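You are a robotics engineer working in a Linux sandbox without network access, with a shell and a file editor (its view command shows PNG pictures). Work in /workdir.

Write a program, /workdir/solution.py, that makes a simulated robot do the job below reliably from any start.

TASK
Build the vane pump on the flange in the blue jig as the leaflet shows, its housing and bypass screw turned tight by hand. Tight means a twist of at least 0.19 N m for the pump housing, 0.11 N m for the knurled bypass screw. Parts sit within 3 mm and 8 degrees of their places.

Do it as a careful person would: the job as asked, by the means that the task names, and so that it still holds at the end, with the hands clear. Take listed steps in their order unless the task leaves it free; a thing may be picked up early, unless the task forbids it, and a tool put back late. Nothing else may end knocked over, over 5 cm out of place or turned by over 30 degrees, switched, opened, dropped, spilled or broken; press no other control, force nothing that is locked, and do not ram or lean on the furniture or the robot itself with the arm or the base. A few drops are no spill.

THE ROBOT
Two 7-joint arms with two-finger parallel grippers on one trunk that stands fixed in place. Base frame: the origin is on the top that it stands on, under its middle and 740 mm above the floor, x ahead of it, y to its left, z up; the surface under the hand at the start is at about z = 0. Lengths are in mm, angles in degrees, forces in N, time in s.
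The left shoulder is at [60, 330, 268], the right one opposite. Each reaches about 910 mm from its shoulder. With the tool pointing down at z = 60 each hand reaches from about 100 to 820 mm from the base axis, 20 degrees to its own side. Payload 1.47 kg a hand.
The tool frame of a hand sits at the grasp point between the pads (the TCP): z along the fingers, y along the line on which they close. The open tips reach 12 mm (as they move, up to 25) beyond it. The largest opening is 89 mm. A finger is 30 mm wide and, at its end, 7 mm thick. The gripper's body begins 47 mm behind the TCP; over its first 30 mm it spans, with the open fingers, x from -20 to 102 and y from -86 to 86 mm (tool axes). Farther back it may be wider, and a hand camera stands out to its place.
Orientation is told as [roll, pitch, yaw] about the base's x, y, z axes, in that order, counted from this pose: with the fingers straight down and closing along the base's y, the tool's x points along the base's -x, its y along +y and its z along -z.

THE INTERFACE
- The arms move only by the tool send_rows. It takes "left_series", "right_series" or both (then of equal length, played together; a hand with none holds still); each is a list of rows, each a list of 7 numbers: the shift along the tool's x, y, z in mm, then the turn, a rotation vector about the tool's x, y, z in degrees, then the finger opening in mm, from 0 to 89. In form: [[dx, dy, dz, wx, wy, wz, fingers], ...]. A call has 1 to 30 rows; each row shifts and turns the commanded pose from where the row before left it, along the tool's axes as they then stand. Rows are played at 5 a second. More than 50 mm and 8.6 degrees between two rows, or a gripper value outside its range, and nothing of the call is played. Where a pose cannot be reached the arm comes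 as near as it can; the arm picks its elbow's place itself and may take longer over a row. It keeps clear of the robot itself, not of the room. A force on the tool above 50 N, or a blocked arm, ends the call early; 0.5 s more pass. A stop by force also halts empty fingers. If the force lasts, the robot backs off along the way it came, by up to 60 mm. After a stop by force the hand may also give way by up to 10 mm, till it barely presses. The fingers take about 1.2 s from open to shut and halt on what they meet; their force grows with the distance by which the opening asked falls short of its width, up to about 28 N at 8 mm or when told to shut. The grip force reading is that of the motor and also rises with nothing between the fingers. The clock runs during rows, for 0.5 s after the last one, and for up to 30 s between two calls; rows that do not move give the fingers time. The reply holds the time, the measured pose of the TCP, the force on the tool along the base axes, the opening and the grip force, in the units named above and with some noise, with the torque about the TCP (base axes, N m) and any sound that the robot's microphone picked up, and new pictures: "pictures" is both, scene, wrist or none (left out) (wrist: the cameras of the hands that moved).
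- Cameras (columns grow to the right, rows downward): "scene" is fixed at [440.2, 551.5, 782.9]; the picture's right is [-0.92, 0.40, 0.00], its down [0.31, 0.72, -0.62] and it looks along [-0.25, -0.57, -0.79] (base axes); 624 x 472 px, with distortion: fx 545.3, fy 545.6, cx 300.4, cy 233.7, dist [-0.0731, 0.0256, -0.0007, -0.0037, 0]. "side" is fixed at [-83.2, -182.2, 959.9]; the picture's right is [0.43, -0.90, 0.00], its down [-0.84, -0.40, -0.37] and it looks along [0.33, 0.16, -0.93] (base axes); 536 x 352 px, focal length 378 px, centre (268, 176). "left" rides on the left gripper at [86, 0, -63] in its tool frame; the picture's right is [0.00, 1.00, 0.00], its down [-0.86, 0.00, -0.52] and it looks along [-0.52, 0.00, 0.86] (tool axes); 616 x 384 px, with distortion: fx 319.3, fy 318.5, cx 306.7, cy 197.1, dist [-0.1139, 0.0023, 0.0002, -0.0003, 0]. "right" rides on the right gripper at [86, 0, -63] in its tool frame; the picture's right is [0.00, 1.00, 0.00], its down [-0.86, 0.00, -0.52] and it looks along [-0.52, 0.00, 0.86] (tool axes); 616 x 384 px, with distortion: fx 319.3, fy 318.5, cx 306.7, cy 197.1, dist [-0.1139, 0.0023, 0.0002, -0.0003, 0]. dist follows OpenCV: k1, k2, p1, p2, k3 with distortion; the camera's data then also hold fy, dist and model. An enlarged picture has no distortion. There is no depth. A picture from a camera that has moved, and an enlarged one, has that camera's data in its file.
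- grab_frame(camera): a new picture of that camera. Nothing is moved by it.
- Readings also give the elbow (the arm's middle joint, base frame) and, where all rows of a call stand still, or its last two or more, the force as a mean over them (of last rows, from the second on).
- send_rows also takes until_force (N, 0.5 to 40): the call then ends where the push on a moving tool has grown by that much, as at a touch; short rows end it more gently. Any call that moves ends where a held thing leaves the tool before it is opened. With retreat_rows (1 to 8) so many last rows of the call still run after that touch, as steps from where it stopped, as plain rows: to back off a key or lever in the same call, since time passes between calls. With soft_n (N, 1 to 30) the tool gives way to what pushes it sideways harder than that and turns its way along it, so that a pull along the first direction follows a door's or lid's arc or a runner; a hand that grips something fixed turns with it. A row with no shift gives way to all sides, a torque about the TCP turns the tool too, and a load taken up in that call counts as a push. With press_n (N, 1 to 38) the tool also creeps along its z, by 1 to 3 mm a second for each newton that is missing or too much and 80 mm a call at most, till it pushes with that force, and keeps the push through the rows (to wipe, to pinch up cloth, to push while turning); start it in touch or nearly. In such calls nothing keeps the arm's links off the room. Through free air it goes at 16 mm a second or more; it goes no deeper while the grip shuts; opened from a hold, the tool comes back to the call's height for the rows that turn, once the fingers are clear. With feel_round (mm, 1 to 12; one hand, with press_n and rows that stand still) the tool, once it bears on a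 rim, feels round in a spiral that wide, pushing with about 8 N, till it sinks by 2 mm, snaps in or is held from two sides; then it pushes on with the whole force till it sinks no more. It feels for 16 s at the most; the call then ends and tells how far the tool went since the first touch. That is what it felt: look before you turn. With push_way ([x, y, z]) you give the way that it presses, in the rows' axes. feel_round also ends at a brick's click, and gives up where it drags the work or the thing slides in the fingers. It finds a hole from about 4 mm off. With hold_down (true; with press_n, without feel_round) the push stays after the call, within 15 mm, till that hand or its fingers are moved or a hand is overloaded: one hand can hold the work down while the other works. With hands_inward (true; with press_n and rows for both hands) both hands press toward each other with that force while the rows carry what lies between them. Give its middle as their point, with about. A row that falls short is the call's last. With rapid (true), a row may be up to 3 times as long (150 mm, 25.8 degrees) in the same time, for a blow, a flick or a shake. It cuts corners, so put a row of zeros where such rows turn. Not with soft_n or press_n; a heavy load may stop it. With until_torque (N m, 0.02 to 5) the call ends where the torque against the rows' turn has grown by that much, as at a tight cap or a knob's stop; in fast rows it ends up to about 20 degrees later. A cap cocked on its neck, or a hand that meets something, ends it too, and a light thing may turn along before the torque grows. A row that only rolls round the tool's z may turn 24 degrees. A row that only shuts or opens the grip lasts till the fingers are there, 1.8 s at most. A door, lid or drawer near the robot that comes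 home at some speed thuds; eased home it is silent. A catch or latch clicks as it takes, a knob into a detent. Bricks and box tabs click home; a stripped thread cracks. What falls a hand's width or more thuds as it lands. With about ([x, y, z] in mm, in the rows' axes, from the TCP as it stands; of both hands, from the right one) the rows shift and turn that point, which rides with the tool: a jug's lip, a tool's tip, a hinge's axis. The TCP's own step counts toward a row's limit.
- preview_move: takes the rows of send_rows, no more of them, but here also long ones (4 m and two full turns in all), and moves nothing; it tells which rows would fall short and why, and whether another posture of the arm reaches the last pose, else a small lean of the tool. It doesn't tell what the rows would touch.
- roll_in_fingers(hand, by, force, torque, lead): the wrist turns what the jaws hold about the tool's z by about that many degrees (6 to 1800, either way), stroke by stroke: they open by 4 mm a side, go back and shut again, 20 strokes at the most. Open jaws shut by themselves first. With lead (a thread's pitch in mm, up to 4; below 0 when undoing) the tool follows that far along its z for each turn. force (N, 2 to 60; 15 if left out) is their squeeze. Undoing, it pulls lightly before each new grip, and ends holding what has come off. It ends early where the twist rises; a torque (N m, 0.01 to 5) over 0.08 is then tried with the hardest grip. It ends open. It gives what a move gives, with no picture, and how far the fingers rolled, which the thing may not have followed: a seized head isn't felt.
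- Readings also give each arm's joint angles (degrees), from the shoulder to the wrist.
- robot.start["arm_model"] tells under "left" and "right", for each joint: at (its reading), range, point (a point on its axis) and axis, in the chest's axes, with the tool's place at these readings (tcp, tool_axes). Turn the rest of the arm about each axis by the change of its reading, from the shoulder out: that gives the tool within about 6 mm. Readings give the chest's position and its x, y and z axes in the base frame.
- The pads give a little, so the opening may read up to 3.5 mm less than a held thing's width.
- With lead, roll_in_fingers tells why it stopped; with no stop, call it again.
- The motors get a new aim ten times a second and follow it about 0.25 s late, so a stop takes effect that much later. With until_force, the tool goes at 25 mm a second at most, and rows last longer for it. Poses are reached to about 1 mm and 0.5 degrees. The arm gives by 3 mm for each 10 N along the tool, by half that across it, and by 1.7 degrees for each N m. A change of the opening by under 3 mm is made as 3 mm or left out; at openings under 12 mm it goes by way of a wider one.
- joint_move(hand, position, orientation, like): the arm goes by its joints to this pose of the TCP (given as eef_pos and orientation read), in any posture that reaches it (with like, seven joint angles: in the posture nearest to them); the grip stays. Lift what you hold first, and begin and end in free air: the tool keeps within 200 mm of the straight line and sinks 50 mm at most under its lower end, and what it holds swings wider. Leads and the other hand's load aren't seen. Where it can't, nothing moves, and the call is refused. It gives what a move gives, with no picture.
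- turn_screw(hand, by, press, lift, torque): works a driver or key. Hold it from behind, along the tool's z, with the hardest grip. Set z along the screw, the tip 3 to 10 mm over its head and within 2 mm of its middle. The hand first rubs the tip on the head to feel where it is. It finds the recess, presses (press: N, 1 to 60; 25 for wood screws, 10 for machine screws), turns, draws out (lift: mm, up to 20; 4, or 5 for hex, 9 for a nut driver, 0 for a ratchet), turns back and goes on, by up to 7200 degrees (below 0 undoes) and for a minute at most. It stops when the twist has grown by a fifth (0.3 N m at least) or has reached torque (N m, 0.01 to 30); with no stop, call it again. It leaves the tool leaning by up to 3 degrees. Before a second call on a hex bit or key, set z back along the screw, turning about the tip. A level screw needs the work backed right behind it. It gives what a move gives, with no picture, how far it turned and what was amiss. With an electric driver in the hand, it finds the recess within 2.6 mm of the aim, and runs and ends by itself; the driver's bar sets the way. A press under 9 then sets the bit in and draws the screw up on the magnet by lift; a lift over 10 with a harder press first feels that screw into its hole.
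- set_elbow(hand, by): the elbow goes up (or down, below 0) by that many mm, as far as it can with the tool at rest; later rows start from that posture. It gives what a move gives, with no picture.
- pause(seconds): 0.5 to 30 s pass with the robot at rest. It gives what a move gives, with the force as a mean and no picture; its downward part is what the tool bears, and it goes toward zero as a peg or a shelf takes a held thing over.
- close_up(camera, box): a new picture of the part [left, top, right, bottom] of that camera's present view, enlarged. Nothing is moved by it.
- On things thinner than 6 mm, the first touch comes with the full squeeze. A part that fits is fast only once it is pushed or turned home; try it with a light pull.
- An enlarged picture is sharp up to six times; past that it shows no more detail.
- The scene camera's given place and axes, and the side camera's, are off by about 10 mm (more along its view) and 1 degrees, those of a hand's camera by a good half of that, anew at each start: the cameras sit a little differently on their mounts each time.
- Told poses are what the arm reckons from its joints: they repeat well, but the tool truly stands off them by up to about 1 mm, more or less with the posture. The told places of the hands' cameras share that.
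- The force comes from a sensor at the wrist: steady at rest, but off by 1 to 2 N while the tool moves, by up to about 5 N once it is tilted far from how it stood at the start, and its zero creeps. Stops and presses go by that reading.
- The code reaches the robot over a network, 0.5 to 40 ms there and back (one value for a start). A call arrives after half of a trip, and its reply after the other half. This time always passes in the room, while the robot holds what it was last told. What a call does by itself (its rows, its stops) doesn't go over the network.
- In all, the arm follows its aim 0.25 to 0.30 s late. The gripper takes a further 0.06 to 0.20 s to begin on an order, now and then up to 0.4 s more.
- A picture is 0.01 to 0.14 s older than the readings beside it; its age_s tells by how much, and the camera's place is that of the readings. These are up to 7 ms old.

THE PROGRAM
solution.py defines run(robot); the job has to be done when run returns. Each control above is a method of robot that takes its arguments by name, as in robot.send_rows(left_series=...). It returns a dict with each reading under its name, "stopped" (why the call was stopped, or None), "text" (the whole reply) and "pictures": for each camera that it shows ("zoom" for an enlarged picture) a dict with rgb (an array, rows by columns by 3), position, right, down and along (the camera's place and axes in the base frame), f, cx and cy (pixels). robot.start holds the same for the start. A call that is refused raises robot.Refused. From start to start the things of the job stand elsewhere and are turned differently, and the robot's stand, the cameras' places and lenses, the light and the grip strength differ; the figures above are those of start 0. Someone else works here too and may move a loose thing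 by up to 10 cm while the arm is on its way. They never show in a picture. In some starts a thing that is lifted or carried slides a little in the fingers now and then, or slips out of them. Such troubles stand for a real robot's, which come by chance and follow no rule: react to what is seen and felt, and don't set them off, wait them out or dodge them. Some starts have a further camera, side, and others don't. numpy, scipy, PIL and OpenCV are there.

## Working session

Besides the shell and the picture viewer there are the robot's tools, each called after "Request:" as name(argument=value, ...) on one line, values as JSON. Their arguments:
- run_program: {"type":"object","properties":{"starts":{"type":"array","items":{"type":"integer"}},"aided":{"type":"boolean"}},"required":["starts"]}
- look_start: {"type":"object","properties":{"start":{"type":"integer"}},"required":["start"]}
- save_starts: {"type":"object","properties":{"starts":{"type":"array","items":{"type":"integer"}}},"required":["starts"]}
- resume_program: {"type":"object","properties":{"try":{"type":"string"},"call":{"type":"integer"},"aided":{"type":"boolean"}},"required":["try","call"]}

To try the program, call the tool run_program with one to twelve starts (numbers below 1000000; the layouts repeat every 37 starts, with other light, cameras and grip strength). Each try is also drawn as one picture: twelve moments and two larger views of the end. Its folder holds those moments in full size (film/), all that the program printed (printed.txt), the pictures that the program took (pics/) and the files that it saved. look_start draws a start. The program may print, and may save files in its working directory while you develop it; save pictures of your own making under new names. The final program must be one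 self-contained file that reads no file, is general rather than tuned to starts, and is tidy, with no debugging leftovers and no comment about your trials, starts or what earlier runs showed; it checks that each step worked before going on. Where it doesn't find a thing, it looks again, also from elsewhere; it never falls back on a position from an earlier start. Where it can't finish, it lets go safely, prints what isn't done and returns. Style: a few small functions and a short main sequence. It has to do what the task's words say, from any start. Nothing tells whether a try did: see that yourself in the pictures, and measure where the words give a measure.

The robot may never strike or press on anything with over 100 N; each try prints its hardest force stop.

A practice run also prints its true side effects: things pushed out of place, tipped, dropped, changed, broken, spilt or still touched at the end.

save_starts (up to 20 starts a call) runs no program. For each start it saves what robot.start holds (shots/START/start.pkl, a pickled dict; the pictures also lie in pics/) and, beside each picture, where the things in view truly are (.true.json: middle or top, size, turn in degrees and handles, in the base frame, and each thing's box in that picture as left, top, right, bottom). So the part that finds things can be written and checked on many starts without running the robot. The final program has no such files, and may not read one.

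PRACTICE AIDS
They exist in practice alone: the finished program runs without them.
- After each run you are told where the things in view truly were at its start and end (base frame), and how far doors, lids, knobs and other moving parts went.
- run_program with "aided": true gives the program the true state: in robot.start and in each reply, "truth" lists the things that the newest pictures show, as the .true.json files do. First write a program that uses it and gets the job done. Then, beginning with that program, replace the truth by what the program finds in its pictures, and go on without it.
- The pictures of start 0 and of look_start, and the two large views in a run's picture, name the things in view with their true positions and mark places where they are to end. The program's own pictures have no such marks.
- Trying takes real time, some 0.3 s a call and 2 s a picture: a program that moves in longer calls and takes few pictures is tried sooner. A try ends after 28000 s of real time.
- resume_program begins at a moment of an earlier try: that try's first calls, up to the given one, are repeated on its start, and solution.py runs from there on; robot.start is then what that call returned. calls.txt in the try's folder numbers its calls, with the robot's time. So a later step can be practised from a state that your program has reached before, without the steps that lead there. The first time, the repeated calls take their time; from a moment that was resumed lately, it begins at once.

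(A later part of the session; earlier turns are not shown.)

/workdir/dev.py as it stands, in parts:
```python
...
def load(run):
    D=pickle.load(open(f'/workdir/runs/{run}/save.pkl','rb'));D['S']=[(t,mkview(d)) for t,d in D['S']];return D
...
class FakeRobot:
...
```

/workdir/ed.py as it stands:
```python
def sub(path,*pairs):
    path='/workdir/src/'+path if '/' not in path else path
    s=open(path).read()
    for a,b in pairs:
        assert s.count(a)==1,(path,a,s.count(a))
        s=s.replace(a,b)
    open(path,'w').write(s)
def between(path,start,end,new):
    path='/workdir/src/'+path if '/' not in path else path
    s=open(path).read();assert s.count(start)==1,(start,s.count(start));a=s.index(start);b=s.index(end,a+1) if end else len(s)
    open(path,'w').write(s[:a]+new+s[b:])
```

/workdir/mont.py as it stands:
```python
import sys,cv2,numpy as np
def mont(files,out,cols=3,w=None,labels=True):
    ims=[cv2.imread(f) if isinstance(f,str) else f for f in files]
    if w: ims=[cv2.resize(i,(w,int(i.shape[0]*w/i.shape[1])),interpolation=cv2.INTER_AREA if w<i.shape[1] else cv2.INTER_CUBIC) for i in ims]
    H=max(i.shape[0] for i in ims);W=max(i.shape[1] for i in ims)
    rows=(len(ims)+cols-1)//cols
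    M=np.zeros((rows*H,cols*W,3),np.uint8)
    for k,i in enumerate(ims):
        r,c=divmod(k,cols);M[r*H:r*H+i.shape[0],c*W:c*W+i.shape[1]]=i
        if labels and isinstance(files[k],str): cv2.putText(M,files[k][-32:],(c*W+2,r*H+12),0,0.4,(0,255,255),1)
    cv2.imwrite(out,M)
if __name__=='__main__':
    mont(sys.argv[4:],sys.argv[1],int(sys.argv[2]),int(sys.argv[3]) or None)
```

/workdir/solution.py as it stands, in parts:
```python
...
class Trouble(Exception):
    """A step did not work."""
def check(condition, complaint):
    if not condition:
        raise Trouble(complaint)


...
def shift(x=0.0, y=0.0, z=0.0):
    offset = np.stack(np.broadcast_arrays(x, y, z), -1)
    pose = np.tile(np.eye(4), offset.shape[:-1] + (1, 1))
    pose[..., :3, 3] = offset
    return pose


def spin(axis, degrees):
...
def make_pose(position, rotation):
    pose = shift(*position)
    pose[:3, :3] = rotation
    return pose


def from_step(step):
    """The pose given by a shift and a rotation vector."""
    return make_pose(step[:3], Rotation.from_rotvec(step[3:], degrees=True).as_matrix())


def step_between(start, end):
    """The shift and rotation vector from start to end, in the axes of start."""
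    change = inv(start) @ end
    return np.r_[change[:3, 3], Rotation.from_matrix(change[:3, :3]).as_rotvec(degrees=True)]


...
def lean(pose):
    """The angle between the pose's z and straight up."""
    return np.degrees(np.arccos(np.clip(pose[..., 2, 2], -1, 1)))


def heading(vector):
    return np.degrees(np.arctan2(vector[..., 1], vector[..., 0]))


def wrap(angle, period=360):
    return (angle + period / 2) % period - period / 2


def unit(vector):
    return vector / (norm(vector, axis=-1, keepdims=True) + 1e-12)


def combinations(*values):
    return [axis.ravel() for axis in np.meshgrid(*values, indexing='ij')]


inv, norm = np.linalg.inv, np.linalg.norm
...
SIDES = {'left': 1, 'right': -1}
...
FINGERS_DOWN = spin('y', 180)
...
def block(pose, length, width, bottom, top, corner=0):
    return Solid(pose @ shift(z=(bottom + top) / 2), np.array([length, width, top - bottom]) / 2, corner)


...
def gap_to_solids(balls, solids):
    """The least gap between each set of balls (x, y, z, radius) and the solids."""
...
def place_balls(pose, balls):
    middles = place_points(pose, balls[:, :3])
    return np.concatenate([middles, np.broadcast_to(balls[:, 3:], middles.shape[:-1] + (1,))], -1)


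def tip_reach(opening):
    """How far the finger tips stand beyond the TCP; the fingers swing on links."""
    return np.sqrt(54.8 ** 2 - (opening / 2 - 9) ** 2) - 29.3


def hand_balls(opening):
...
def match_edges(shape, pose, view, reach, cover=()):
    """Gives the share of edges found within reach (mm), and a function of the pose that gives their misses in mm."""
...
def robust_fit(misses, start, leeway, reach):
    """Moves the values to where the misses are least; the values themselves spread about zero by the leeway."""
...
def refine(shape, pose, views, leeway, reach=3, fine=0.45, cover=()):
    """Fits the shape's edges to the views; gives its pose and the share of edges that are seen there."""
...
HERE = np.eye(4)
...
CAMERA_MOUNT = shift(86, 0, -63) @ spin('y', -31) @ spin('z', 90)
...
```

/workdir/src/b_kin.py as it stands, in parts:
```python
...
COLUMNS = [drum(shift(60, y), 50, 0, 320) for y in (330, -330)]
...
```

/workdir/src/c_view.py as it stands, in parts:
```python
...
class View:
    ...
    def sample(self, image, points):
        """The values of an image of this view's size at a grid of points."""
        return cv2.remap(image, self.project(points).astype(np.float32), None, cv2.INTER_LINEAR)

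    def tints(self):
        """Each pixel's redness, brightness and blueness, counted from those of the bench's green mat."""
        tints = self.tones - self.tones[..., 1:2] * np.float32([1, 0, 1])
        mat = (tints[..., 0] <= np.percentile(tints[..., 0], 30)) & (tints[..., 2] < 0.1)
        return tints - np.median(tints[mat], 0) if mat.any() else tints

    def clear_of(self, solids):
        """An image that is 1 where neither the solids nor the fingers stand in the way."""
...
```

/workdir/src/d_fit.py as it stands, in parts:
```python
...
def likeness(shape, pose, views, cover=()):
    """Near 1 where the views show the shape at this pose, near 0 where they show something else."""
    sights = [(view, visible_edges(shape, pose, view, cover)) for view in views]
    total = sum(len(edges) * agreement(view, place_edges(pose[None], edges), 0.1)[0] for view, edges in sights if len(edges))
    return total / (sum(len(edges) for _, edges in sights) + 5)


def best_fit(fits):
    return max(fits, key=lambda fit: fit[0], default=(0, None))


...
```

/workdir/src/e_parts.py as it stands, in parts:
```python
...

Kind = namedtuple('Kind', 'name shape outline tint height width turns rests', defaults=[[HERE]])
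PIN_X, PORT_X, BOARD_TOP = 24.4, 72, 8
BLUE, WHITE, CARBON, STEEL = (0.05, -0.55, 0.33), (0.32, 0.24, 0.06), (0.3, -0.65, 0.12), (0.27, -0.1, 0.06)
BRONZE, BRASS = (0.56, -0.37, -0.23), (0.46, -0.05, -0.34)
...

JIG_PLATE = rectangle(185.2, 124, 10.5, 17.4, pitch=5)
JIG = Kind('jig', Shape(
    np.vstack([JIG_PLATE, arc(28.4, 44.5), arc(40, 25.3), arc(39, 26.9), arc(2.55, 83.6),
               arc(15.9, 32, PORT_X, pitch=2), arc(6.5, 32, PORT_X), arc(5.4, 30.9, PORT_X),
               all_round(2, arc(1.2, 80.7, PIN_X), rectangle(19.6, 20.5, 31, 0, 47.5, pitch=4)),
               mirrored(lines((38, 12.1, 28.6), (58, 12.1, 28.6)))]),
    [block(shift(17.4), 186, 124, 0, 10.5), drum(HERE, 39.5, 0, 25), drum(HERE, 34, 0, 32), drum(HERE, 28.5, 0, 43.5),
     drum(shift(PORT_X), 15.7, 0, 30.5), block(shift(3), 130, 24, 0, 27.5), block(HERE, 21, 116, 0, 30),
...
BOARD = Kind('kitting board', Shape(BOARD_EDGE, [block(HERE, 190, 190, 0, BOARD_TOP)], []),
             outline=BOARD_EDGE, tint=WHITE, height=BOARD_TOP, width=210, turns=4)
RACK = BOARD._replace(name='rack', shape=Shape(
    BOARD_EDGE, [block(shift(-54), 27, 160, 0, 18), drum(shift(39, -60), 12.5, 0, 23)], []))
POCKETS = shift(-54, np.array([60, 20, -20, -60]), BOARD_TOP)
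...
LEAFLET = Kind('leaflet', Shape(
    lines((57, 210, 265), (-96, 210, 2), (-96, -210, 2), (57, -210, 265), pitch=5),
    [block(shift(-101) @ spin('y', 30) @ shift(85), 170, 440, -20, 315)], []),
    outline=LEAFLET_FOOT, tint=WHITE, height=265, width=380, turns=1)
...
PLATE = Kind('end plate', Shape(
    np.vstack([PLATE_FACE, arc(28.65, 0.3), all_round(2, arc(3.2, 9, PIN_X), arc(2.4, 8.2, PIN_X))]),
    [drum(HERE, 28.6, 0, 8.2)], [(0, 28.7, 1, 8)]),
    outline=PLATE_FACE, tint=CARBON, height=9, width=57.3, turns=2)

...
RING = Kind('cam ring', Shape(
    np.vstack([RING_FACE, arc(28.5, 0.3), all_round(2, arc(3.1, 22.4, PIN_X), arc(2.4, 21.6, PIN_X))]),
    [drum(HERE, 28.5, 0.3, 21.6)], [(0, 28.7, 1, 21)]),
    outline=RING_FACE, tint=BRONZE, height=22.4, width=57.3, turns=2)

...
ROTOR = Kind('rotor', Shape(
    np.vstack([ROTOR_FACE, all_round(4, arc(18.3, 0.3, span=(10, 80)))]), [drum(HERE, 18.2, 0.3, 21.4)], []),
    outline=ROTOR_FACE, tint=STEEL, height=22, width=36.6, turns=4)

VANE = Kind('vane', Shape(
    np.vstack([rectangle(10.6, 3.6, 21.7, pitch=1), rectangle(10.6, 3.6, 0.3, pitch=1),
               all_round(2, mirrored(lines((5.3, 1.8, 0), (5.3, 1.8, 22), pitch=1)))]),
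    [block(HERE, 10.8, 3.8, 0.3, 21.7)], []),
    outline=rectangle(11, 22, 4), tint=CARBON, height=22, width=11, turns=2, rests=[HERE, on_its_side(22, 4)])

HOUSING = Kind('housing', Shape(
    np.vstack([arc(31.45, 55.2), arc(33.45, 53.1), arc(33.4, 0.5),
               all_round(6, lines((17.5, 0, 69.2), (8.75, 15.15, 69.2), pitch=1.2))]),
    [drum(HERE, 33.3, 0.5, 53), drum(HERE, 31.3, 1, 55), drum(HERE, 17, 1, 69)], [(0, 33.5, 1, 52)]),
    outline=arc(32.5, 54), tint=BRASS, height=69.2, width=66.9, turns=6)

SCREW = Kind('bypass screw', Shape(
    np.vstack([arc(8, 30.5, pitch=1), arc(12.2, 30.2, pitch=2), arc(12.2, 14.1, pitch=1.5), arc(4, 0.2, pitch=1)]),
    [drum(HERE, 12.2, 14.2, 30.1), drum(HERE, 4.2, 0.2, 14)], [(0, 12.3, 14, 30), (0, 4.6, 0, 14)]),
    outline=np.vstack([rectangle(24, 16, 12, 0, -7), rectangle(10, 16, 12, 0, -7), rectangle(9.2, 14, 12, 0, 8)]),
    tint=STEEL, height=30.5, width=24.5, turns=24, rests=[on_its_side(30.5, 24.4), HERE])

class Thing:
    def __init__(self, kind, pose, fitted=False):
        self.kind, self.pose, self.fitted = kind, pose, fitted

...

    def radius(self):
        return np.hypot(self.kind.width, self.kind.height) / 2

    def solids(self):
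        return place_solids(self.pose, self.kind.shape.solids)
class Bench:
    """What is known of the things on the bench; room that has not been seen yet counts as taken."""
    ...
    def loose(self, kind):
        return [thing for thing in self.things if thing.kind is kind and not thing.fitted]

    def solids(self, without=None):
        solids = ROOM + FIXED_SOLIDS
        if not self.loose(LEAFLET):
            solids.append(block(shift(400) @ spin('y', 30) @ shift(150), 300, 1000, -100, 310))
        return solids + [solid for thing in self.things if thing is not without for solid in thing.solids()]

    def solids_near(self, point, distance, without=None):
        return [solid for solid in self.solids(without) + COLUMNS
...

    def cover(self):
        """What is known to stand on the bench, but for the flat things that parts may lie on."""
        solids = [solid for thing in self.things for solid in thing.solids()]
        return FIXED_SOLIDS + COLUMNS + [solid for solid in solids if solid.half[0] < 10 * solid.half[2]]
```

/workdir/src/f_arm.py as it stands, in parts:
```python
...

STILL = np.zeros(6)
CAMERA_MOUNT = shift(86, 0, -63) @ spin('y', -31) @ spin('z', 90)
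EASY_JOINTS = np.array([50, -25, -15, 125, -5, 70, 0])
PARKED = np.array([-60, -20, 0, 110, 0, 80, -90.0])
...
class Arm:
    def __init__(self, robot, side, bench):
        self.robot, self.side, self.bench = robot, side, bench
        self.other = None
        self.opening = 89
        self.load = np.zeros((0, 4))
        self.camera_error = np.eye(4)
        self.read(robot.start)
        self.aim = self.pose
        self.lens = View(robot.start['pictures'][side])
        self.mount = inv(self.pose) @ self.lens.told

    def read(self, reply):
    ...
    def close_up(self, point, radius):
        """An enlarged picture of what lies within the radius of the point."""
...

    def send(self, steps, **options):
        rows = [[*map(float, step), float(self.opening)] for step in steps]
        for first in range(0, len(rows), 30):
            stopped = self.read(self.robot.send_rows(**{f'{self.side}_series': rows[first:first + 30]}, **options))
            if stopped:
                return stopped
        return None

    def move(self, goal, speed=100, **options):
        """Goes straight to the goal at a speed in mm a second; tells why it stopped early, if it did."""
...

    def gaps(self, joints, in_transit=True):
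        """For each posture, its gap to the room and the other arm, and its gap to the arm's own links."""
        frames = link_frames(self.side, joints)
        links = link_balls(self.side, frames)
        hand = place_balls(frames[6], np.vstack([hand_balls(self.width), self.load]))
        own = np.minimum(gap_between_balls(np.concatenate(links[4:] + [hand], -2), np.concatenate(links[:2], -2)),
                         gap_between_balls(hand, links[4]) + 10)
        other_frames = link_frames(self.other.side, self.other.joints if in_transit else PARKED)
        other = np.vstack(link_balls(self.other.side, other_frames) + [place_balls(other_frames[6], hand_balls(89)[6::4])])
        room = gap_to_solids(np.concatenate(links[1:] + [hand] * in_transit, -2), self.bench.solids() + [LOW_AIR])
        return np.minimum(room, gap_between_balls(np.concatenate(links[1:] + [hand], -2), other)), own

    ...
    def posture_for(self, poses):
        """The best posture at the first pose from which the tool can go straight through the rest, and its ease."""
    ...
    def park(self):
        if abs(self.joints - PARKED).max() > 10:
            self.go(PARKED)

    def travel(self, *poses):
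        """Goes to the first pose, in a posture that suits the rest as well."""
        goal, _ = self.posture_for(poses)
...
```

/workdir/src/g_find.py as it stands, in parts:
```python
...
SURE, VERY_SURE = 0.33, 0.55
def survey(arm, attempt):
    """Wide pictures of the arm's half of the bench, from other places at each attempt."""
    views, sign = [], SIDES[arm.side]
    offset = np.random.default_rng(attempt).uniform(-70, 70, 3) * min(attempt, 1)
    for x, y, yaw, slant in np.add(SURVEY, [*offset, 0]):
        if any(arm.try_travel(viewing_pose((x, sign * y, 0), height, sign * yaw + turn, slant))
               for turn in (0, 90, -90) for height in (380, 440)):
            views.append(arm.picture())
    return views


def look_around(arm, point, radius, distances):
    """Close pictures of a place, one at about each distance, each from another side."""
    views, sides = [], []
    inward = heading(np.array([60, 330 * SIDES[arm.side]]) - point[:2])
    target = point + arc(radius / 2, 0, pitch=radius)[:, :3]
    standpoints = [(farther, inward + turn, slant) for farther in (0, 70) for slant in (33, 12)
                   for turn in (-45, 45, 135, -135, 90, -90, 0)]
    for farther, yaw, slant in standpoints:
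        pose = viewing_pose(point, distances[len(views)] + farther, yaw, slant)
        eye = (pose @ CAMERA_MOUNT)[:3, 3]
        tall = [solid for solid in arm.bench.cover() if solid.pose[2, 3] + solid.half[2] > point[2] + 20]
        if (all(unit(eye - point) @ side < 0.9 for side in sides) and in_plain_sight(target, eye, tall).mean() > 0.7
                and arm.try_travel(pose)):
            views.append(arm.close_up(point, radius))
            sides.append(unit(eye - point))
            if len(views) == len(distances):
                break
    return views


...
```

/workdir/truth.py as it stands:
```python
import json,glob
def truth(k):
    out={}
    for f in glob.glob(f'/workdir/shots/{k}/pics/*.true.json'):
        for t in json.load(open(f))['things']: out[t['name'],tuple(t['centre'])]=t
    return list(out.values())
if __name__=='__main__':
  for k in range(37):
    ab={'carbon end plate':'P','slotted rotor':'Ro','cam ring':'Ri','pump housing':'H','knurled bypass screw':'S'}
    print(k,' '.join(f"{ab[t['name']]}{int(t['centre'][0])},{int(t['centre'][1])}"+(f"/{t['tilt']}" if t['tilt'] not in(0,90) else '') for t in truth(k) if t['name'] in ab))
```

```bash
cd /workdir && cat > src/h_stock.py <<'E'


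def calibrate(arm, spot):
    """Finds the jig near the spot and, from views of it, how the arm's camera truly sits; gives the jig's pose."""
    views = look_around(arm, (spot @ shift(JIG_MIDDLE, 0, 40))[:3, 3], 95, [280, 180] * 3)
    guesses = spot @ shift(JIG_MIDDLE) @ spin('z', [0, 180]) @ shift(-JIG_MIDDLE)
    fits = [[search(JIG.shape, guess, guess, [view], (16, 16, 16, 0, 0, 4)) for view in views] for guess in guesses]
    guess, fits = max(zip(guesses, fits), key=lambda pair: sum(score for score, _ in pair[1]))
    sights = [(view, pose) for view, (score, pose) in zip(views, fits) if score > SURE]
    check(len(sights) >= 3, 'the jig is not to be seen')

    def seeming(view, values):
        return view.pose @ inv(view.told @ from_step(values[:6])) @ guess @ from_step(values[6:])

    values = np.zeros(12)
    for reach in (40, 10, 2, 1, 0.7, 0.5):
        misses = [(view, match_edges(JIG.shape, pose if reach > 1 else seeming(view, values), view, min(reach, 1)))
                  for view, pose in sights]
        values = robust_fit(lambda trial: np.concatenate([miss(seeming(view, trial)) for view, miss in misses]),
                            values, (5, 5, 10, 0.6, 0.6, 0.6, 10, 10, 0.02, 0.02, 0.02, 3), reach)
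    arm.camera_error = from_step(values[:6])
    return guess @ from_step(values[6:] * [1, 1, 0, 0, 0, 1])


def find_leaflet(views, bench):
    """It stands beyond the jig and faces the robot."""
    spots = [spot for _, spot in scan(views, bench.cover(), LEAFLET, [0])
             if abs(heading(spot[:3, 0])) < 40 and spot[0, 3] > bench.first(JIG).pose[0, 3] + 150]
    score, pose = best_fit([search(LEAFLET.shape._replace(solids=[]), spot, spot, views, (8, 8, 0, 0, 0, 2))
                            for spot in spots[:3]])
    return [Thing(LEAFLET, pose)] * int(score > SURE)


def find_boards(views, bench):
    """The two kitting boards, the rack along a side of one, and the dark vanes in its pockets."""
    boards = [refine(BOARD.shape, spot, spot, views, (3, 3, 0.01, 0.01, 0.01, 2), bench.cover(), reach=4)
              for _, spot in scan(views, bench.cover(), BOARD, [0])[:2]]
    darkest = [cv2.erode(view.tints()[..., 1], np.ones((5, 5))) for view in views]

    def pocket_brightness(rack):
        tops = (rack @ POCKETS @ shift(z=18))[None, :, :3, 3]
        return np.sort(np.min([view.sample(image, tops)[0] * view.sample(view.clear_of(bench.cover()), tops)[0]
                               for view, image in zip(views, darkest)], 0))[-2:].sum()

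    check(boards, 'the kitting boards are not to be seen')
    rack = min((board @ spin('z', turn) for board in boards for turn in range(0, 360, 90)), key=pocket_brightness)
    return [Thing(BOARD, board) for board in boards] + [Thing(RACK, rack)] + [Thing(VANE, pose) for pose in rack @ POCKETS]


def inspect(arms, kind, spot):
    """Looks closely at a spot, and notes the part if it is there."""
    bench, middle = arms[0].bench, (spot @ shift(z=kind.height / 2))[:3, 3]
    views = []
    for arm in sorted(arms, key=lambda arm: arm.effort(middle)):
        views += look_around(arm, middle, kind.radius + 20, [210] * (2 - len(views)))
    score, pose = recognise(kind, spot, views, bench.cover())
    if score > SURE and not bench.part_at(Thing(kind, pose).middle()):
        bench.things.append(Thing(kind, pose))


def find_parts(arms, views, kinds):
    """Notes as many loose parts as there are kinds in the list, as far as the views lead to them."""
    bench = arms[0].bench
    for kind in (HOUSING, PLATE, RING, ROTOR, SCREW, VANE):
        wanted = sum(other is kind for other in kinds)
        for _, spot in scan(views, bench.cover(), kind)[:6] if len(bench.loose(kind)) < wanted else []:
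            if len(bench.loose(kind)) < wanted:
                inspect(arms, kind, spot)


def get_bearings(arms, kinds):
    """Surveys the bench, calibrates the hands' cameras on the jig and finds everything else."""
    bench = arms[0].bench
    for attempt in range(4):
        try:
            bench.things = []
            pictures = [(arm, view) for arm in arms for view in survey(arm, attempt)]
            views = [view for _, view in pictures]
            _, spot = best_fit(scan(views, bench.cover(), JIG, [0]))
            check(spot is not None, 'the jig is not to be seen')
            bench.things = [Thing(JIG, spot, fitted=True)]
            for arm in arms[::-1]:
                bench.first(JIG).pose = calibrate(arm, bench.first(JIG).pose)
            for arm, view in pictures:
                view.pose = view.told @ arm.camera_error
            bench.things += find_leaflet(views, bench)
            bench.things += find_boards(views, bench)
            return find_parts(arms, views, kinds)
        except Trouble as trouble:
            print(f'Looking again: {trouble}')
    raise Trouble('the jig and the kitting boards were not found')
E
cat > src/i_grasp.py <<'E'


# ---------------------------------------------------------------- choosing a grip

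HOVER = 100


def above(pose, height):
    """The tool pose raised as straight up as it can go without a sideways move of the jaws."""
    across = pose[..., :3, 1]
    return shift(*np.moveaxis(height * unit([0, 0, 1] - across * across[..., 2:]), -1, 0)) @ pose


def hand_gap(poses, opening, solids):
    return gap_to_solids(place_balls(poses, hand_balls(opening)), solids)


def crowding(poses, kind, opening, solids):
    """0 for grips with room all round, more for tight ones, and infinite where the hand would not get in."""
    tightest = np.min([hand_gap(poses, width, solids) for width in (kind.span, opening)], 0)
    on_the_way = np.min([hand_gap(above(poses, height), opening, solids) for height in (4, 15, 30, 50, 80)], 0)
    return np.where((tightest > 0.3) & (on_the_way > 1), (1 - on_the_way.clip(0, 12) / 12) ** 2 * 4, np.inf)


def ways_to_hold(thing):
    """Tool poses in the part's frame, and their slant from its axis; a lying part is taken aslant to stand it up."""
    kind = thing.kind
    if lean(thing.pose) < 45:
        around, slant, roll = combinations(np.arange(0, 360, 180 if kind is VANE else 15), [0, 15, 30], [0, 180])
        corner = shift(15 - slant / 3, 0, kind.tips)
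    else:
        around, slant, roll = combinations(heading(thing.pose[2, :2]), [40, 55, 70], [0, 180])
        corner = shift(np.maximum(15 - slant / 3, 30 * np.cos(np.radians(slant)) + 2 - kind.span / 2), 0, 7)
    return (spin('z', around) @ corner @ FINGERS_DOWN @ spin('y', slant) @ shift(15, 0, -tip_reach(kind.span))
            @ spin('z', roll)), slant


def choose_grip(arms, thing, seats, step, random):
    """The arm, the grip and the one of the seats that suit both taking the part and setting it in."""
    bench, kind = arms[0].bench, thing.kind
    grips, slants = ways_to_hold(thing)
    at_start, at_seat = thing.pose @ grips, shift(z=step.drop) @ seats[:, None] @ grips
    costs = (slants / 25 + crowding(at_start, kind, kind.span + 16, bench.solids_near(thing.middle(), 300, thing))
             + crowding(at_seat, kind, kind.span + 9, bench.solids_near(seats[0, :3, 3], 300, thing))
             + np.array([arm.effort(thing.middle()) for arm in arms])[:, None, None] + random(len(grips)))
    best, least, eases = None, np.inf, {}
    for a, s, g in zip(*np.unravel_index(np.argsort(costs, axis=None), costs.shape)):
        if costs[a, s, g] >= least - 0.3:
            break
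        if (a, g) not in eases:
            eases[a, g] = arms[a].posture_for([above(at_start[g], HOVER), at_start[g]])[1]
        if eases[a, g] > 0 and costs[a, s, g] + 3 * (1 - eases[a, g]) ** 2 < least - 0.1:
            ease = min(eases[a, g], arms[a].posture_for([above(at_seat[s, g], step.entry + 45), at_seat[s, g]])[1])
            if ease > 0 and costs[a, s, g] + 3 * (1 - ease) ** 2 < least:
                best, least = (arms[a], grips[g], s), costs[a, s, g] + 3 * (1 - ease) ** 2
    check(best, f'no hand can get at the {kind.name}')
    return best
E
cat > src/j_job.py <<'E'


# ---------------------------------------------------------------- the steps of the job

# A part goes to a seat on its base. It begins to enter so many mm above the seat, and may be let go at the drop above it.
Step = namedtuple('Step', 'name kind base seat entry drop')
# A threaded part sinks by its travel until it is tight; it is turned with the torque, well above the one asked for.
Thread = namedtuple('Thread', 'travel torque')
STEPS = [Step('lower end plate', PLATE, JIG, shift(z=44), 40, 2),
         Step('rotor', ROTOR, JIG, shift(z=53) @ spin('z', 45), 31, 2),
         Step('cam ring', RING, JIG, shift(z=53), 31, 2),
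         *[Step(f'vane {k + 1}', VANE, ROTOR, spin('z', 90 * k) @ shift(13.7), 24, 18.5) for k in range(4)],
         Step('upper end plate', PLATE, JIG, shift(z=75), 9, 2),
         Step('housing', HOUSING, JIG, shift(z=37.5), 47, 8),
         Step('bypass screw', SCREW, JIG, shift(PORT_X, 0, 24), 8, 4)]
THREADS = {'housing': Thread(4.2, 0.28), 'bypass screw': Thread(6, 0.17)}
STROKE = 120


def look_again(arm, thing, spread, cover=()):
    """Corrects a thing's pose by a close picture from where the hand is; tells whether the thing was seen."""
    view = arm.close_up(thing.middle(), min(thing.kind.radius + 8, 70))
    frame = shift(*thing.middle())
    score, pose = search(thing.kind.shape, thing.pose, frame, [view], spread, [*cover, *arm.bench.cover(thing)])
    if score > SURE:
        thing.pose = pose
    return score > SURE


def look_in_hand(arm):
    """Corrects the grip: between the pads a part can slide, tip and roll."""
    kind = arm.held.kind
    arm.held.pose = arm.pose @ inv(arm.grip)
    view = arm.close_up(arm.held.middle(), kind.radius + 6)
    axis, across = arm.held.pose[:3, 2], arm.pose[:3, 1]
    frame = make_pose(arm.held.middle(), np.c_[np.cross(across, axis), across, axis])
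    roll = 0 if kind is VANE else 8
    steady = search(kind.shape, arm.held.pose, frame, [view], (3, 1.5, 0.3, 0, 0.5, roll))
    slid = search(kind.shape, arm.held.pose, frame, [view], (10, 1.5, 10, 0, 25, 2 * roll))
    score, pose = best_fit([steady, (slid[0] - 0.06, slid[1])])
    check(score > 0.2, f'the {kind.name} is not to be seen in the hand')
    arm.held.pose, arm.grip = pose, inv(pose) @ arm.pose


def pick(arm, thing, grip):
    kind = thing.kind
    arm.travel(above(thing.pose @ grip, HOVER), thing.pose @ grip)
    check(look_again(arm, thing, (6, 6, 0, 0, 0, 8)), f'the {kind.name} is no longer where it was')
    arm.set_opening(kind.span + 16)
    arm.approach(above(thing.pose @ grip, 50))
    arm.approach(thing.pose @ grip)
    arm.take(thing, grip)
    arm.move(above(arm.aim, HOVER))


def insert(arm, base, seat, step):
    """Lowers the held part onto its seat and lets go once it is deep enough."""
    def goal(height):
        return shift(z=height) @ base.pose @ seat @ arm.grip

    def height():
        return arm.pose[2, 3] - goal(0)[2, 3]

    arm.travel(goal(step.entry + 45), goal(step.drop))
    arm.approach(goal(step.entry + 18))
    for attempt in range(4):
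        look_in_hand(arm)
        look_again(arm, base, (4, 4, 0, 0, 0, 1 if base.kind is JIG else 8))
        arm.approach(goal(step.entry + 5))
        arm.move(goal(step.drop - 3), speed=12, until_force=12)
        if height() > step.drop and attempt > 0:
            arm.feel_round()
            arm.move(shift(z=step.drop - 3 - height()) @ arm.aim, speed=12, until_force=12)
        if height() <= step.drop:
            return arm.release()
        arm.move(shift(z=step.entry + 18 - height()) @ arm.aim)
    raise Trouble(f'the {step.name} does not go in')


def is_seated(arm, thing, seat):
    """Looks whether the part sits on its seat."""
    thing.pose = seat
    seen = look_again(arm, thing, (0.5, 0.5, 15, 0, 0, 8))
    return seen and abs(thing.pose[2, 3] - seat[2, 3]) < 2.5


def fit_part(arms, step):
    bench, kind = arms[0].bench, step.kind
    base = bench.first(step.base)
    seats = step.seat @ spin('z', np.arange(0, 360, 360 / kind.turns))
    for attempt in range(8):
        thing = None
        try:
            if not bench.loose(kind):
                find_parts(arms, [view for arm in arms for view in survey(arm, attempt)], [kind])
            check(bench.loose(kind), f'no {kind.name} is to be seen')
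            thing = bench.loose(kind)[0]
            random = lambda count: np.random.default_rng(attempt).uniform(0, 0.3 * attempt + 0.01, count)
            arm, grip, choice = choose_grip(arms, thing, base.pose @ seats, step, random)
            pick(arm, thing, grip)
            insert(arm, base, seats[choice], step)
            arm.move(above(arm.aim, 60))
            check(is_seated(arm, thing, base.pose @ seats[choice]), f'the {step.name} is not on its seat')
            thing.pose, thing.fitted = shift(z=(base.pose @ step.seat - thing.pose)[2, 3]) @ thing.pose, True
            return thing
        except Trouble as trouble:
            print(f'Trying again: {trouble}')
            for arm in arms:
                arm.withdraw()
            bench.forget(thing)
    raise Trouble(f'the {step.name} could not be fitted')


def choose_strokes(arms, thing):
    """The arm, and the grip at which each stroke begins, with the most room for turning the part."""
    kind, solids = thing.kind, arms[0].bench.solids(thing) + COLUMNS
    grips = shift(z=kind.tips + tip_reach(kind.span)) @ spin('z', np.arange(0, 360, 15)) @ FINGERS_DOWN
    strokes = thing.pose @ grips[:, None] @ spin('z', np.linspace(0, STROKE, 9))
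    gaps = hand_gap(strokes, kind.span + 9, solids).min(1).clip(max=6)
    merit, choice = best_fit([(gaps[k] * arm.posture_for([above(strokes[k, 0], 70), *strokes[k, ::4]])[1]
                               - arm.effort(thing.middle()) / 10, (arm, grips[k]))
                              for k in np.nonzero(gaps > gaps.max() - 1)[0] for arm in arms])
    check(merit > 0, f'there is no room to turn the {kind.name}')
    return choice


def screw_down(arm, thing, torque):
    """Turns the part stroke by stroke until two strokes running have met the torque."""
    start, resisted = arm.aim, 0
    for _ in range(30):
        arm.set_opening(thing.kind.span - 10)
        check(abs(arm.width - thing.kind.span) < 3, f'the {thing.kind.name} is not between the fingers')
        stopped = arm.roll(STROKE, 4 if resisted else 12, until_torque=torque)
        resisted = resisted + 1 if stopped else 0
        arm.set_opening(thing.kind.span + 9)
        if resisted == 2:
            return
        arm.move(start)
    raise Trouble(f'the {thing.kind.name} does not get tight')


def tighten(arms, thing, thread):
    home = thing.pose[2, 3] - thread.travel
    for _ in range(3):
        try:
            arm, grip = choose_strokes(arms, thing)
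            start = thing.pose @ grip
            arm.travel(above(start, 70), *(start @ spin('z', np.linspace(0, STROKE, 3))))
            before = thing.pose
            check(look_again(arm, thing, (4, 4, 0, 0, 0, 30)), f'the {thing.kind.name} is not on its thread')
            start = shift(*(thing.pose - before)[:3, 3]) @ start
            arm.set_opening(thing.kind.span + 9)
            arm.approach(above(start, 55))
            arm.approach(start)
            screw_down(arm, thing, thread.torque)
            arm.move(above(arm.aim, 70))
            check(look_again(arm, thing, (0.5, 0.5, 10, 0, 0, 45)) and abs(thing.pose[2, 3] - home) < 2,
                  f'the {thing.kind.name} is not all the way down')
            return
        except Trouble as trouble:
            print(f'Trying again: {trouble}')
            for arm in arms:
                arm.withdraw()
    raise Trouble(f'the {thing.kind.name} could not be tightened')


def run(robot):
    bench = Bench()
    arms = [Arm(robot, side, bench) for side in SIDES]
    arms[0].other, arms[1].other = arms[::-1]
    to_do = list(STEPS)
    try:
        get_bearings(arms, [step.kind for step in STEPS])
        while to_do:
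            part = fit_part(arms, to_do[0])
            if to_do[0].name in THREADS:
                tighten(arms, part, THREADS[to_do[0].name])
            to_do.pop(0)
        print('The pump is built.')
    except Trouble as trouble:
        print(f'Stopped, as {trouble}. Not done: {", ".join(step.name for step in to_do)}.')
    for arm in arms:
        arm.park()
E
python - <<'E'
import sys;sys.path.append('/workdir')
from ed import *
sub('e_parts.py',("Kind = namedtuple('Kind', 'name shape outline tint height width turns rests', defaults=[[HERE]])\nPIN_X, PORT_X, BOARD_TOP = 24.4, 72, 8\n",
'''class Kind(namedtuple('Kind', 'name shape outline tint height width turns span tips rests', defaults=[0, 0, [HERE]])):
    """A sort of thing. It looks the same at so many turns about its z, and can lie as the rests tell.

    The jaws close on it at the span, with their tips so far above its foot.
    """

    @property
    def radius(self):
        return np.hypot(self.width, self.height) / 2


JIG_MIDDLE, PIN_X, PORT_X, BOARD_TOP = 17.4, 24.4, 72, 8
'''),("10.5, 17.4, pitch","10.5, JIG_MIDDLE, pitch"),("block(shift(17.4)","block(shift(JIG_MIDDLE)"),
("height=9, width=57.3, turns=2","height=9, width=57.3, turns=2, span=57.3, tips=2"),
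("height=22.4, width=57.3, turns=2","height=22.4, width=57.3, turns=2, span=57.3, tips=6"),
("width=36.6, turns=4","width=36.6, turns=4, span=36.5, tips=9"),
("width=11, turns=2, rests","width=11, turns=2, span=4, tips=15,\n    rests"),
("width=66.9, turns=6","width=66.9, turns=6, span=66.9, tips=25"),
("turns=24, rests","turns=24, span=24.5, tips=17, rests"),
('''    def radius(self):
        return np.hypot(self.kind.width, self.kind.height) / 2

''',''),
('''    def solids(self, without=None):
''','''    def first(self, kind):
        return next(thing for thing in self.things if thing.kind is kind)

    def part_at(self, point):
        return any(norm(thing.middle() - point) < 8 for thing in self.things if thing.kind.span)

    def forget(self, gone):
        self.things = [thing for thing in self.things if thing is not gone]

    def solids(self, without=None):
'''),("if thing is not without for solid","if thing is not without and not thing.held for solid"),
("def cover(self):","def cover(self, without=None):"),("solids = [solid for thing in self.things for solid","solids = [solid for thing in self.things if thing is not without for solid"),
("self.kind, self.pose, self.fitted = kind, pose, fitted","self.kind, self.pose, self.fitted, self.held = kind, pose, fitted, False"))
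sub('g_find.py',("""    for farther, yaw, slant in standpoints:
""","""    for farther, yaw, slant in standpoints:
        if len(views) == len(distances):
            break
"""),("""            if len(views) == len(distances):
                break
    return views""","    return views"),("np.array([60, 330 * SIDES[arm.side]])","arm.foot"))
sub('f_arm.py',("        self.other = None\n","        self.foot = np.array([60, 330 * SIDES[side]])\n        self.other = self.held = self.grip = self.taken_from = None\n"),
("        return stopped\n\n    def set_opening","""        self.check_hold()
        return stopped

    def approach(self, goal):
        \"\"\"A careful move that is to touch nothing.\"\"\"
        check(not self.move(goal, speed=25, until_force=7), f'the {self.side} hand met something')
        check(abs(step_between(goal, self.pose)).max() < 3, f'the {self.side} hand fell short')

    def roll(self, angle, pace, **options):
        stopped = self.send([[0, 0, 0, 0, 0, pace]] * (angle // pace), **options)
        self.aim = self.pose if stopped else self.aim @ spin('z', angle)
        return stopped

    def feel_round(self):
        self.send([STILL] * 3, press_n=6, feel_round=3, push_way=(-self.pose[2, :3]).tolist())
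        self.aim = self.pose

    def set_opening"""),
("    def gaps(",'''    def take(self, thing, grip):
        self.set_opening(max(thing.kind.span - 10, 0))
        self.held, self.grip, self.taken_from, thing.held = thing, grip, thing.pose, True
        self.load = place_balls(inv(grip), np.array([(0, 0, thing.kind.height / 2, thing.kind.radius)]))
        self.check_hold()

    def check_hold(self):
        if self.held and abs(self.width - self.held.kind.span) > 2.5:
            name = self.held.kind.name
            self.release()
            raise Trouble(f'the {name} is not between the fingers')

    def release(self):
        self.set_opening(self.held.kind.span + 9)
        self.held.held, self.held, self.load = False, None, np.zeros((0, 4))

    def withdraw(self):
        """Takes the hand up into free air, and sets what it holds back where it came from."""
        self.move(above(self.aim, max(170 - self.aim[2, 3], 0)))
        if self.held:
            goal = self.taken_from @ self.grip
            self.travel(above(goal, HOVER), goal)
            self.move(goal, speed=25, until_force=5)
            self.release()
            self.move(above(self.aim, HOVER))

    def is_parked(self):
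        return abs(self.joints - PARKED).max() < 10

    def effort(self, point):
        return norm(point[:2] - self.foot) / 400 + 0.4 * self.is_parked()

    def gaps('''),("        if abs(self.joints - PARKED).max() > 10:","        if not self.is_parked():"),
("STILL = np.zeros(6)\n","STILL, HOVER = np.zeros(6), 100\n"))
sub('i_grasp.py',("HOVER = 100\n\n\n",""))
E
cat > tail_dbg.py <<'E'


# ---- debug
import pickle, time as _time
np.set_printoptions(precision=1, suppress=True, linewidth=200)
_LOG, _VIEWS, _T0, _ST = [], [], _time.time(), dict(depth=0, truth=[], t=0)
def _p(*a): print(f"[{_ST['t']:.0f}|{_time.time()-_T0:.0f}|c{_ST.get('n',0)}]", *a, flush=True)
def _kind(shape): return next(k.name for k in (JIG, BOARD, LEAFLET, PLATE, RING, ROTOR, VANE, HOUSING, SCREW) if k.shape.edges is shape.edges)
def _vs(pose, name):
    K = next(k for k in (JIG, BOARD, LEAFLET, PLATE, RING, ROTOR, VANE, HOUSING, SCREW) if k.name == name); m = Thing(K, pose).middle()
    c = [t for t in _ST['truth'] if t['name'].endswith(name)]
    s = f'{m} lean {lean(pose):.0f}'
    if not c: return s
    t = min(c, key=lambda t: norm(t['centre'] - m))
    return s + f" err {m - t['centre']} yaw {wrap(heading(pose[:3, 0]) - t['yaw'], 360 / K.turns):.0f} tilt {t.get('tilt')}"
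_view_of = Arm.view_of
def _v(self, picture):
    v = _view_of(self, picture); v.id = len(_VIEWS)
    _VIEWS.append((v, {**{k: a for k, a in v.__dict__.items() if k not in ('tones', 'field', 'rgb', 'fingers')}, 'fingers': [tuple(s) for s in v.fingers], 'png': cv2.imencode('.png', v.rgb)[1], 'truth': _ST['truth'], 'side': self.side, 'call': _ST.get('n')}))
    return v
Arm.view_of = _v
_search, _recognise, _scan, _run, _choose, _calibrate = search, recognise, scan, run, choose_grip, calibrate
def search(shape, pose, frame, views, spread, cover=()):
    r = _search(shape, pose, frame, views, spread, cover)
    if not _ST['depth']:
        _LOG.append(('search', _kind(shape), pose, frame, [v.id for v in views], spread, [tuple(s) for s in cover], r))
        _p(f' #{len(_LOG)-1} search', _kind(shape), f'{r[0]:.2f}', step_between(frame, r[1] @ inv(pose) @ frame), _vs(r[1], _kind(shape)))
    return r
def recognise(kind, spot, views, cover):
    _ST['depth'] += 1; r = _recognise(kind, spot, views, cover); _ST['depth'] -= 1
    _LOG.append(('recognise', kind.name, spot, spot, [v.id for v in views], None, [tuple(s) for s in cover], r))
    _p(f' #{len(_LOG)-1} recognise', kind.name, len(views), spot[:3, 3], f'{r[0]:.2f}', _vs(r[1], kind.name)); return r
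def calibrate(arm, spot):
    n = len(_VIEWS); _ST['depth'] += 1
    try: r = _calibrate(arm, spot)
    finally: _ST['depth'] -= 1
    for v, _ in _VIEWS[n:]: v.pose = v.told @ arm.camera_error
    _LOG.append(('calibrate', 'jig', spot, spot, list(range(n, len(_VIEWS))), None, [], (1, r)))
    _p(' calibrate', arm.side, step_between(HERE, arm.camera_error), r[:2, 3], f'{heading(r[:3, 0]):.1f}', [round(float(likeness(JIG.shape, r, [v])), 2) for v, _ in _VIEWS[n:]]); return r
def scan(views, cover, kind, *a):
    r = _scan(views, cover, kind, *a)
    _LOG.append(('scan', kind.name, None, None, [v.id for v in views], a, [tuple(s) for s in cover], r[:10]))
    _p(f' #{len(_LOG)-1} scan', kind.name, len(views), ' '.join(f'{m:.2f}@{p[0,3]:.0f},{p[1,3]:.0f}' for m, p in r[:4])); return r
def choose_grip(arms, thing, *a):
    r = _choose(arms, thing, *a); G = thing.pose @ r[1]
    _p('GRIP', thing.kind.name, r[0].side, f'slant {180 - lean(r[1]):.0f} yaw {heading(-G[:3, 0]):.0f}'); return r
class _Spy:
    def __init__(s, r): s.r, s.start, s.Refused = r, r.start, r.Refused
    def __getattr__(s, name):
        def call(**kw):
            try: o = getattr(s.r, name)(**kw)
            except s.Refused as e: _p('  refused', name, str(e)[:140]); raise
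            _ST['n'] = _ST.get('n', 0) + 1; _ST['t'] = o.get('time', _ST['t'])
            if o.get('truth') and o.get('pictures'): _ST['truth'] = o['truth']
            side = kw.get('hand') or ('left' if 'left_series' in kw else 'right')
            if o.get('stopped') or kw.get('until_force', 0) > 10 or 'sound' in o:
                _p('  ', name, {k: v for k, v in kw.items() if k[:3] in ('unt', 'fee')}, np.array(o[f'{side}_eef_pos']), 'F', np.array(o[f'{side}_wrist_force']), 'Mz', o[f'{side}_moment'][2], 'yaw', o[f'{side}_orientation'][2], 'w', o[f'{side}_grip_width'], str(o.get('stopped'))[:150], o.get('sound', ''))
            return o
        return call
def run(robot):
    try: _run(_Spy(robot))
    finally:
        _p('END')
        pickle.dump(dict(log=_LOG, views=[{**d, 'pose': v.pose} for v, d in _VIEWS]), open('save.pkl', 'wb'))
E
cat > build.sh <<'E'
#!/bin/sh
cd /workdir; cat src/*.py "$@" > solution.py; python -c "import ast;ast.parse(open('solution.py').read())" && wc -l solution.py
E
chmod +x build.sh; tail -c 50 src/c_view.py | od -c | tail -3; ./build.sh tail_dbg.py
```

```text
0000040   )   )   )       +       f   a   i   n   t       *   *       2
0000060   )  \n
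0000062
1267 solution.py
```

```bash
cd /workdir && cat > t6.py <<'E'
from dev import *
from truth import truth
CAL=pickle.load(open('/tmp/cal.pkl','rb'))
for run in (0,18,27):
    V=[];b=Bench();robot=FakeRobot(run);arms=[Arm(robot,s,b) for s in SIDES];arms[0].other,arms[1].other=arms[::-1]
    for t,v in load(f'007_start{run}')['S']:
        if t[0]=='survey':
            v.pose=v.told@CAL[run,t[1]]@shift(z=-3.8);tool=v.told@inv(CAMERA_MOUNT);v.fingers=[block(tool@shift(0,s*52),32,16,-50,14) for s in (1,-1)];V.append(v)
    b.things.append(Thing(JIG,shift(*{0:[250,30],18:[300,-220],27:[250,130]}[run])@spin('z',-90),True))
    b.things+=find_leaflet(V,b);b.things+=find_boards(V,b)
    print([t.middle() for t in b.loose(VANE)],[t['centre'] for t in truth(run) if 'vane' in t['name']])
    for t in truth(run):
        for K in (PLATE,RING,ROTOR,HOUSING,SCREW):
            if t['name'].endswith(K.name): b.things.append(Thing(K,shift(*t['centre'][:2],8*(t['centre'][2]-(12 if K is SCREW else K.height/2)>2))@spin('z',t['yaw'])@K.rests[0]))
    for step in STEPS:
        t0=time.time();thing=b.loose(step.kind)[0];seats=b.first(step.base).pose@step.seat@spin('z',np.arange(0,360,360/step.kind.turns))
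        try:
            arm,g,s=choose_grip(arms,thing,seats,step,np.zeros);print(run,step.name,thing.pose[:3,3],arm.side,round(180-lean(g)),round(heading(-(thing.pose@g)[:3,0])),round(heading(-(seats[s]@g)[:3,0])),round(time.time()-t0,1))
        except Trouble as e: print(run,step.name,e,round(time.time()-t0,1));s=0
        thing.pose,thing.fitted=seats[s],True
        if step.name in THREADS:
            t0=time.time();arm,g=choose_strokes(arms,thing);print('   strokes',arm.side,round(heading(-(thing.pose@g)[:3,0])),round(time.time()-t0,1))
E
python t6.py
```

```text
[array([ 190.39, -182.58,   19.  ]), array([ 194.71, -222.34,   19.  ]), array([ 199.03, -262.11,   19.  ]), array([ 203.36, -301.88,   19.  ])] [[190.0, -184.0, 19.0], [195.0, -224.0, 19.0], [199.0, -264.0, 19.0], [204.0, -303.0, 19.0]]
0 lower end plate [250. 318.   8.] left 0 -49 45 0.4
0 rotor [ 23. 200.   0.] left 0 127 -105 2.9
0 cam ring [342.  46.   0.] left 0 -176 45 0.5
0 vane 1 [ 190.39 -182.58    8.  ] right 0 6 -135 0.1
0 vane 2 [ 194.71 -222.34    8.  ] right 0 -174 135 0.2
0 vane 3 [ 199.03 -262.11    8.  ] right 0 -174 -135 0.1
0 vane 4 [ 203.36 -301.88    8.  ] right 15 -174 -45 0.2
0 upper end plate [127.  21.   0.] left 15 -31 60 0.5
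0 housing [ 346. -117.    8.] right 0 91 120 0.9
   strokes left -30 4.3
0 bypass screw no hand can get at the bypass screw 0.2
   strokes right -30 0.4
[array([ 168.77, -422.68,   19.  ]), array([ 160.95, -461.91,   19.  ]), array([ 153.13, -501.14,   19.  ]), array([ 145.31, -540.36,   19.  ])] [[170.0, -423.0, 19.0], [162.0, -462.0, 19.0], [154.0, -501.0, 19.0], [146.0, -541.0, 19.0]]
18 lower end plate [ 396. -186.    0.] right 0 178 -60 0.4
18 rotor [ 200. -108.    8.] right 0 15 -90 0.7
18 cam ring [366. 155.   0.] left 0 -153 105 0.4
18 vane 1 [ 168.77 -422.68    8.  ] right 15 169 135 0.4
18 vane 2 [ 160.95 -461.91    8.  ] right 0 -11 45 0.1
18 vane 3 [ 153.13 -501.14    8.  ] right 0 -11 135 0.1
18 vane 4 [ 145.31 -540.36    8.  ] right 0 -11 -135 0.1
18 upper end plate [98. 23.  0.] left 30 22 30 0.4
18 housing [ 324. -517.    8.] right 0 -24 -120 1.0
   strokes right 135 4.2
18 bypass screw [ 227.1  -527.88   20.2 ] right 40 -172 45 0.3
   strokes right -30 0.4
[array([177.84, -80.45,  19.  ]), array([ 181.63, -120.27,   19.  ]), array([ 185.43, -160.09,   19.  ]), array([ 189.22, -199.91,   19.  ])] [[180.0, -81.0, 19.0], [183.0, -121.0, 19.0], [187.0, -161.0, 19.0], [190.0, -200.0, 19.0]]
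27 lower end plate [147. 508.   0.] left 0 -8 45 0.5
27 rotor [-19. 222.   0.] left 0 90 -60 2.8
27 cam ring [136. 192.   0.] left 0 177 60 1.5
27 vane 1 [177.84 -80.45   8.  ] right 0 5 -45 0.2
27 vane 2 [ 181.63 -120.27    8.  ] right 0 5 45 0.2
27 vane 3 [ 185.43 -160.09    8.  ] right 0 5 135 0.2
27 vane 4 [ 189.22 -199.91    8.  ] right 0 5 -135 0.1
27 upper end plate [378. 101.   0.] left 0 52 30 0.5
27 housing [361. -84.   8.] right 0 -79 -120 0.9
   strokes left -150 4.6
27 bypass screw [ 371.39 -165.94   12.2 ] right 40 -99 30 0.2
   strokes left 150 0.4
```

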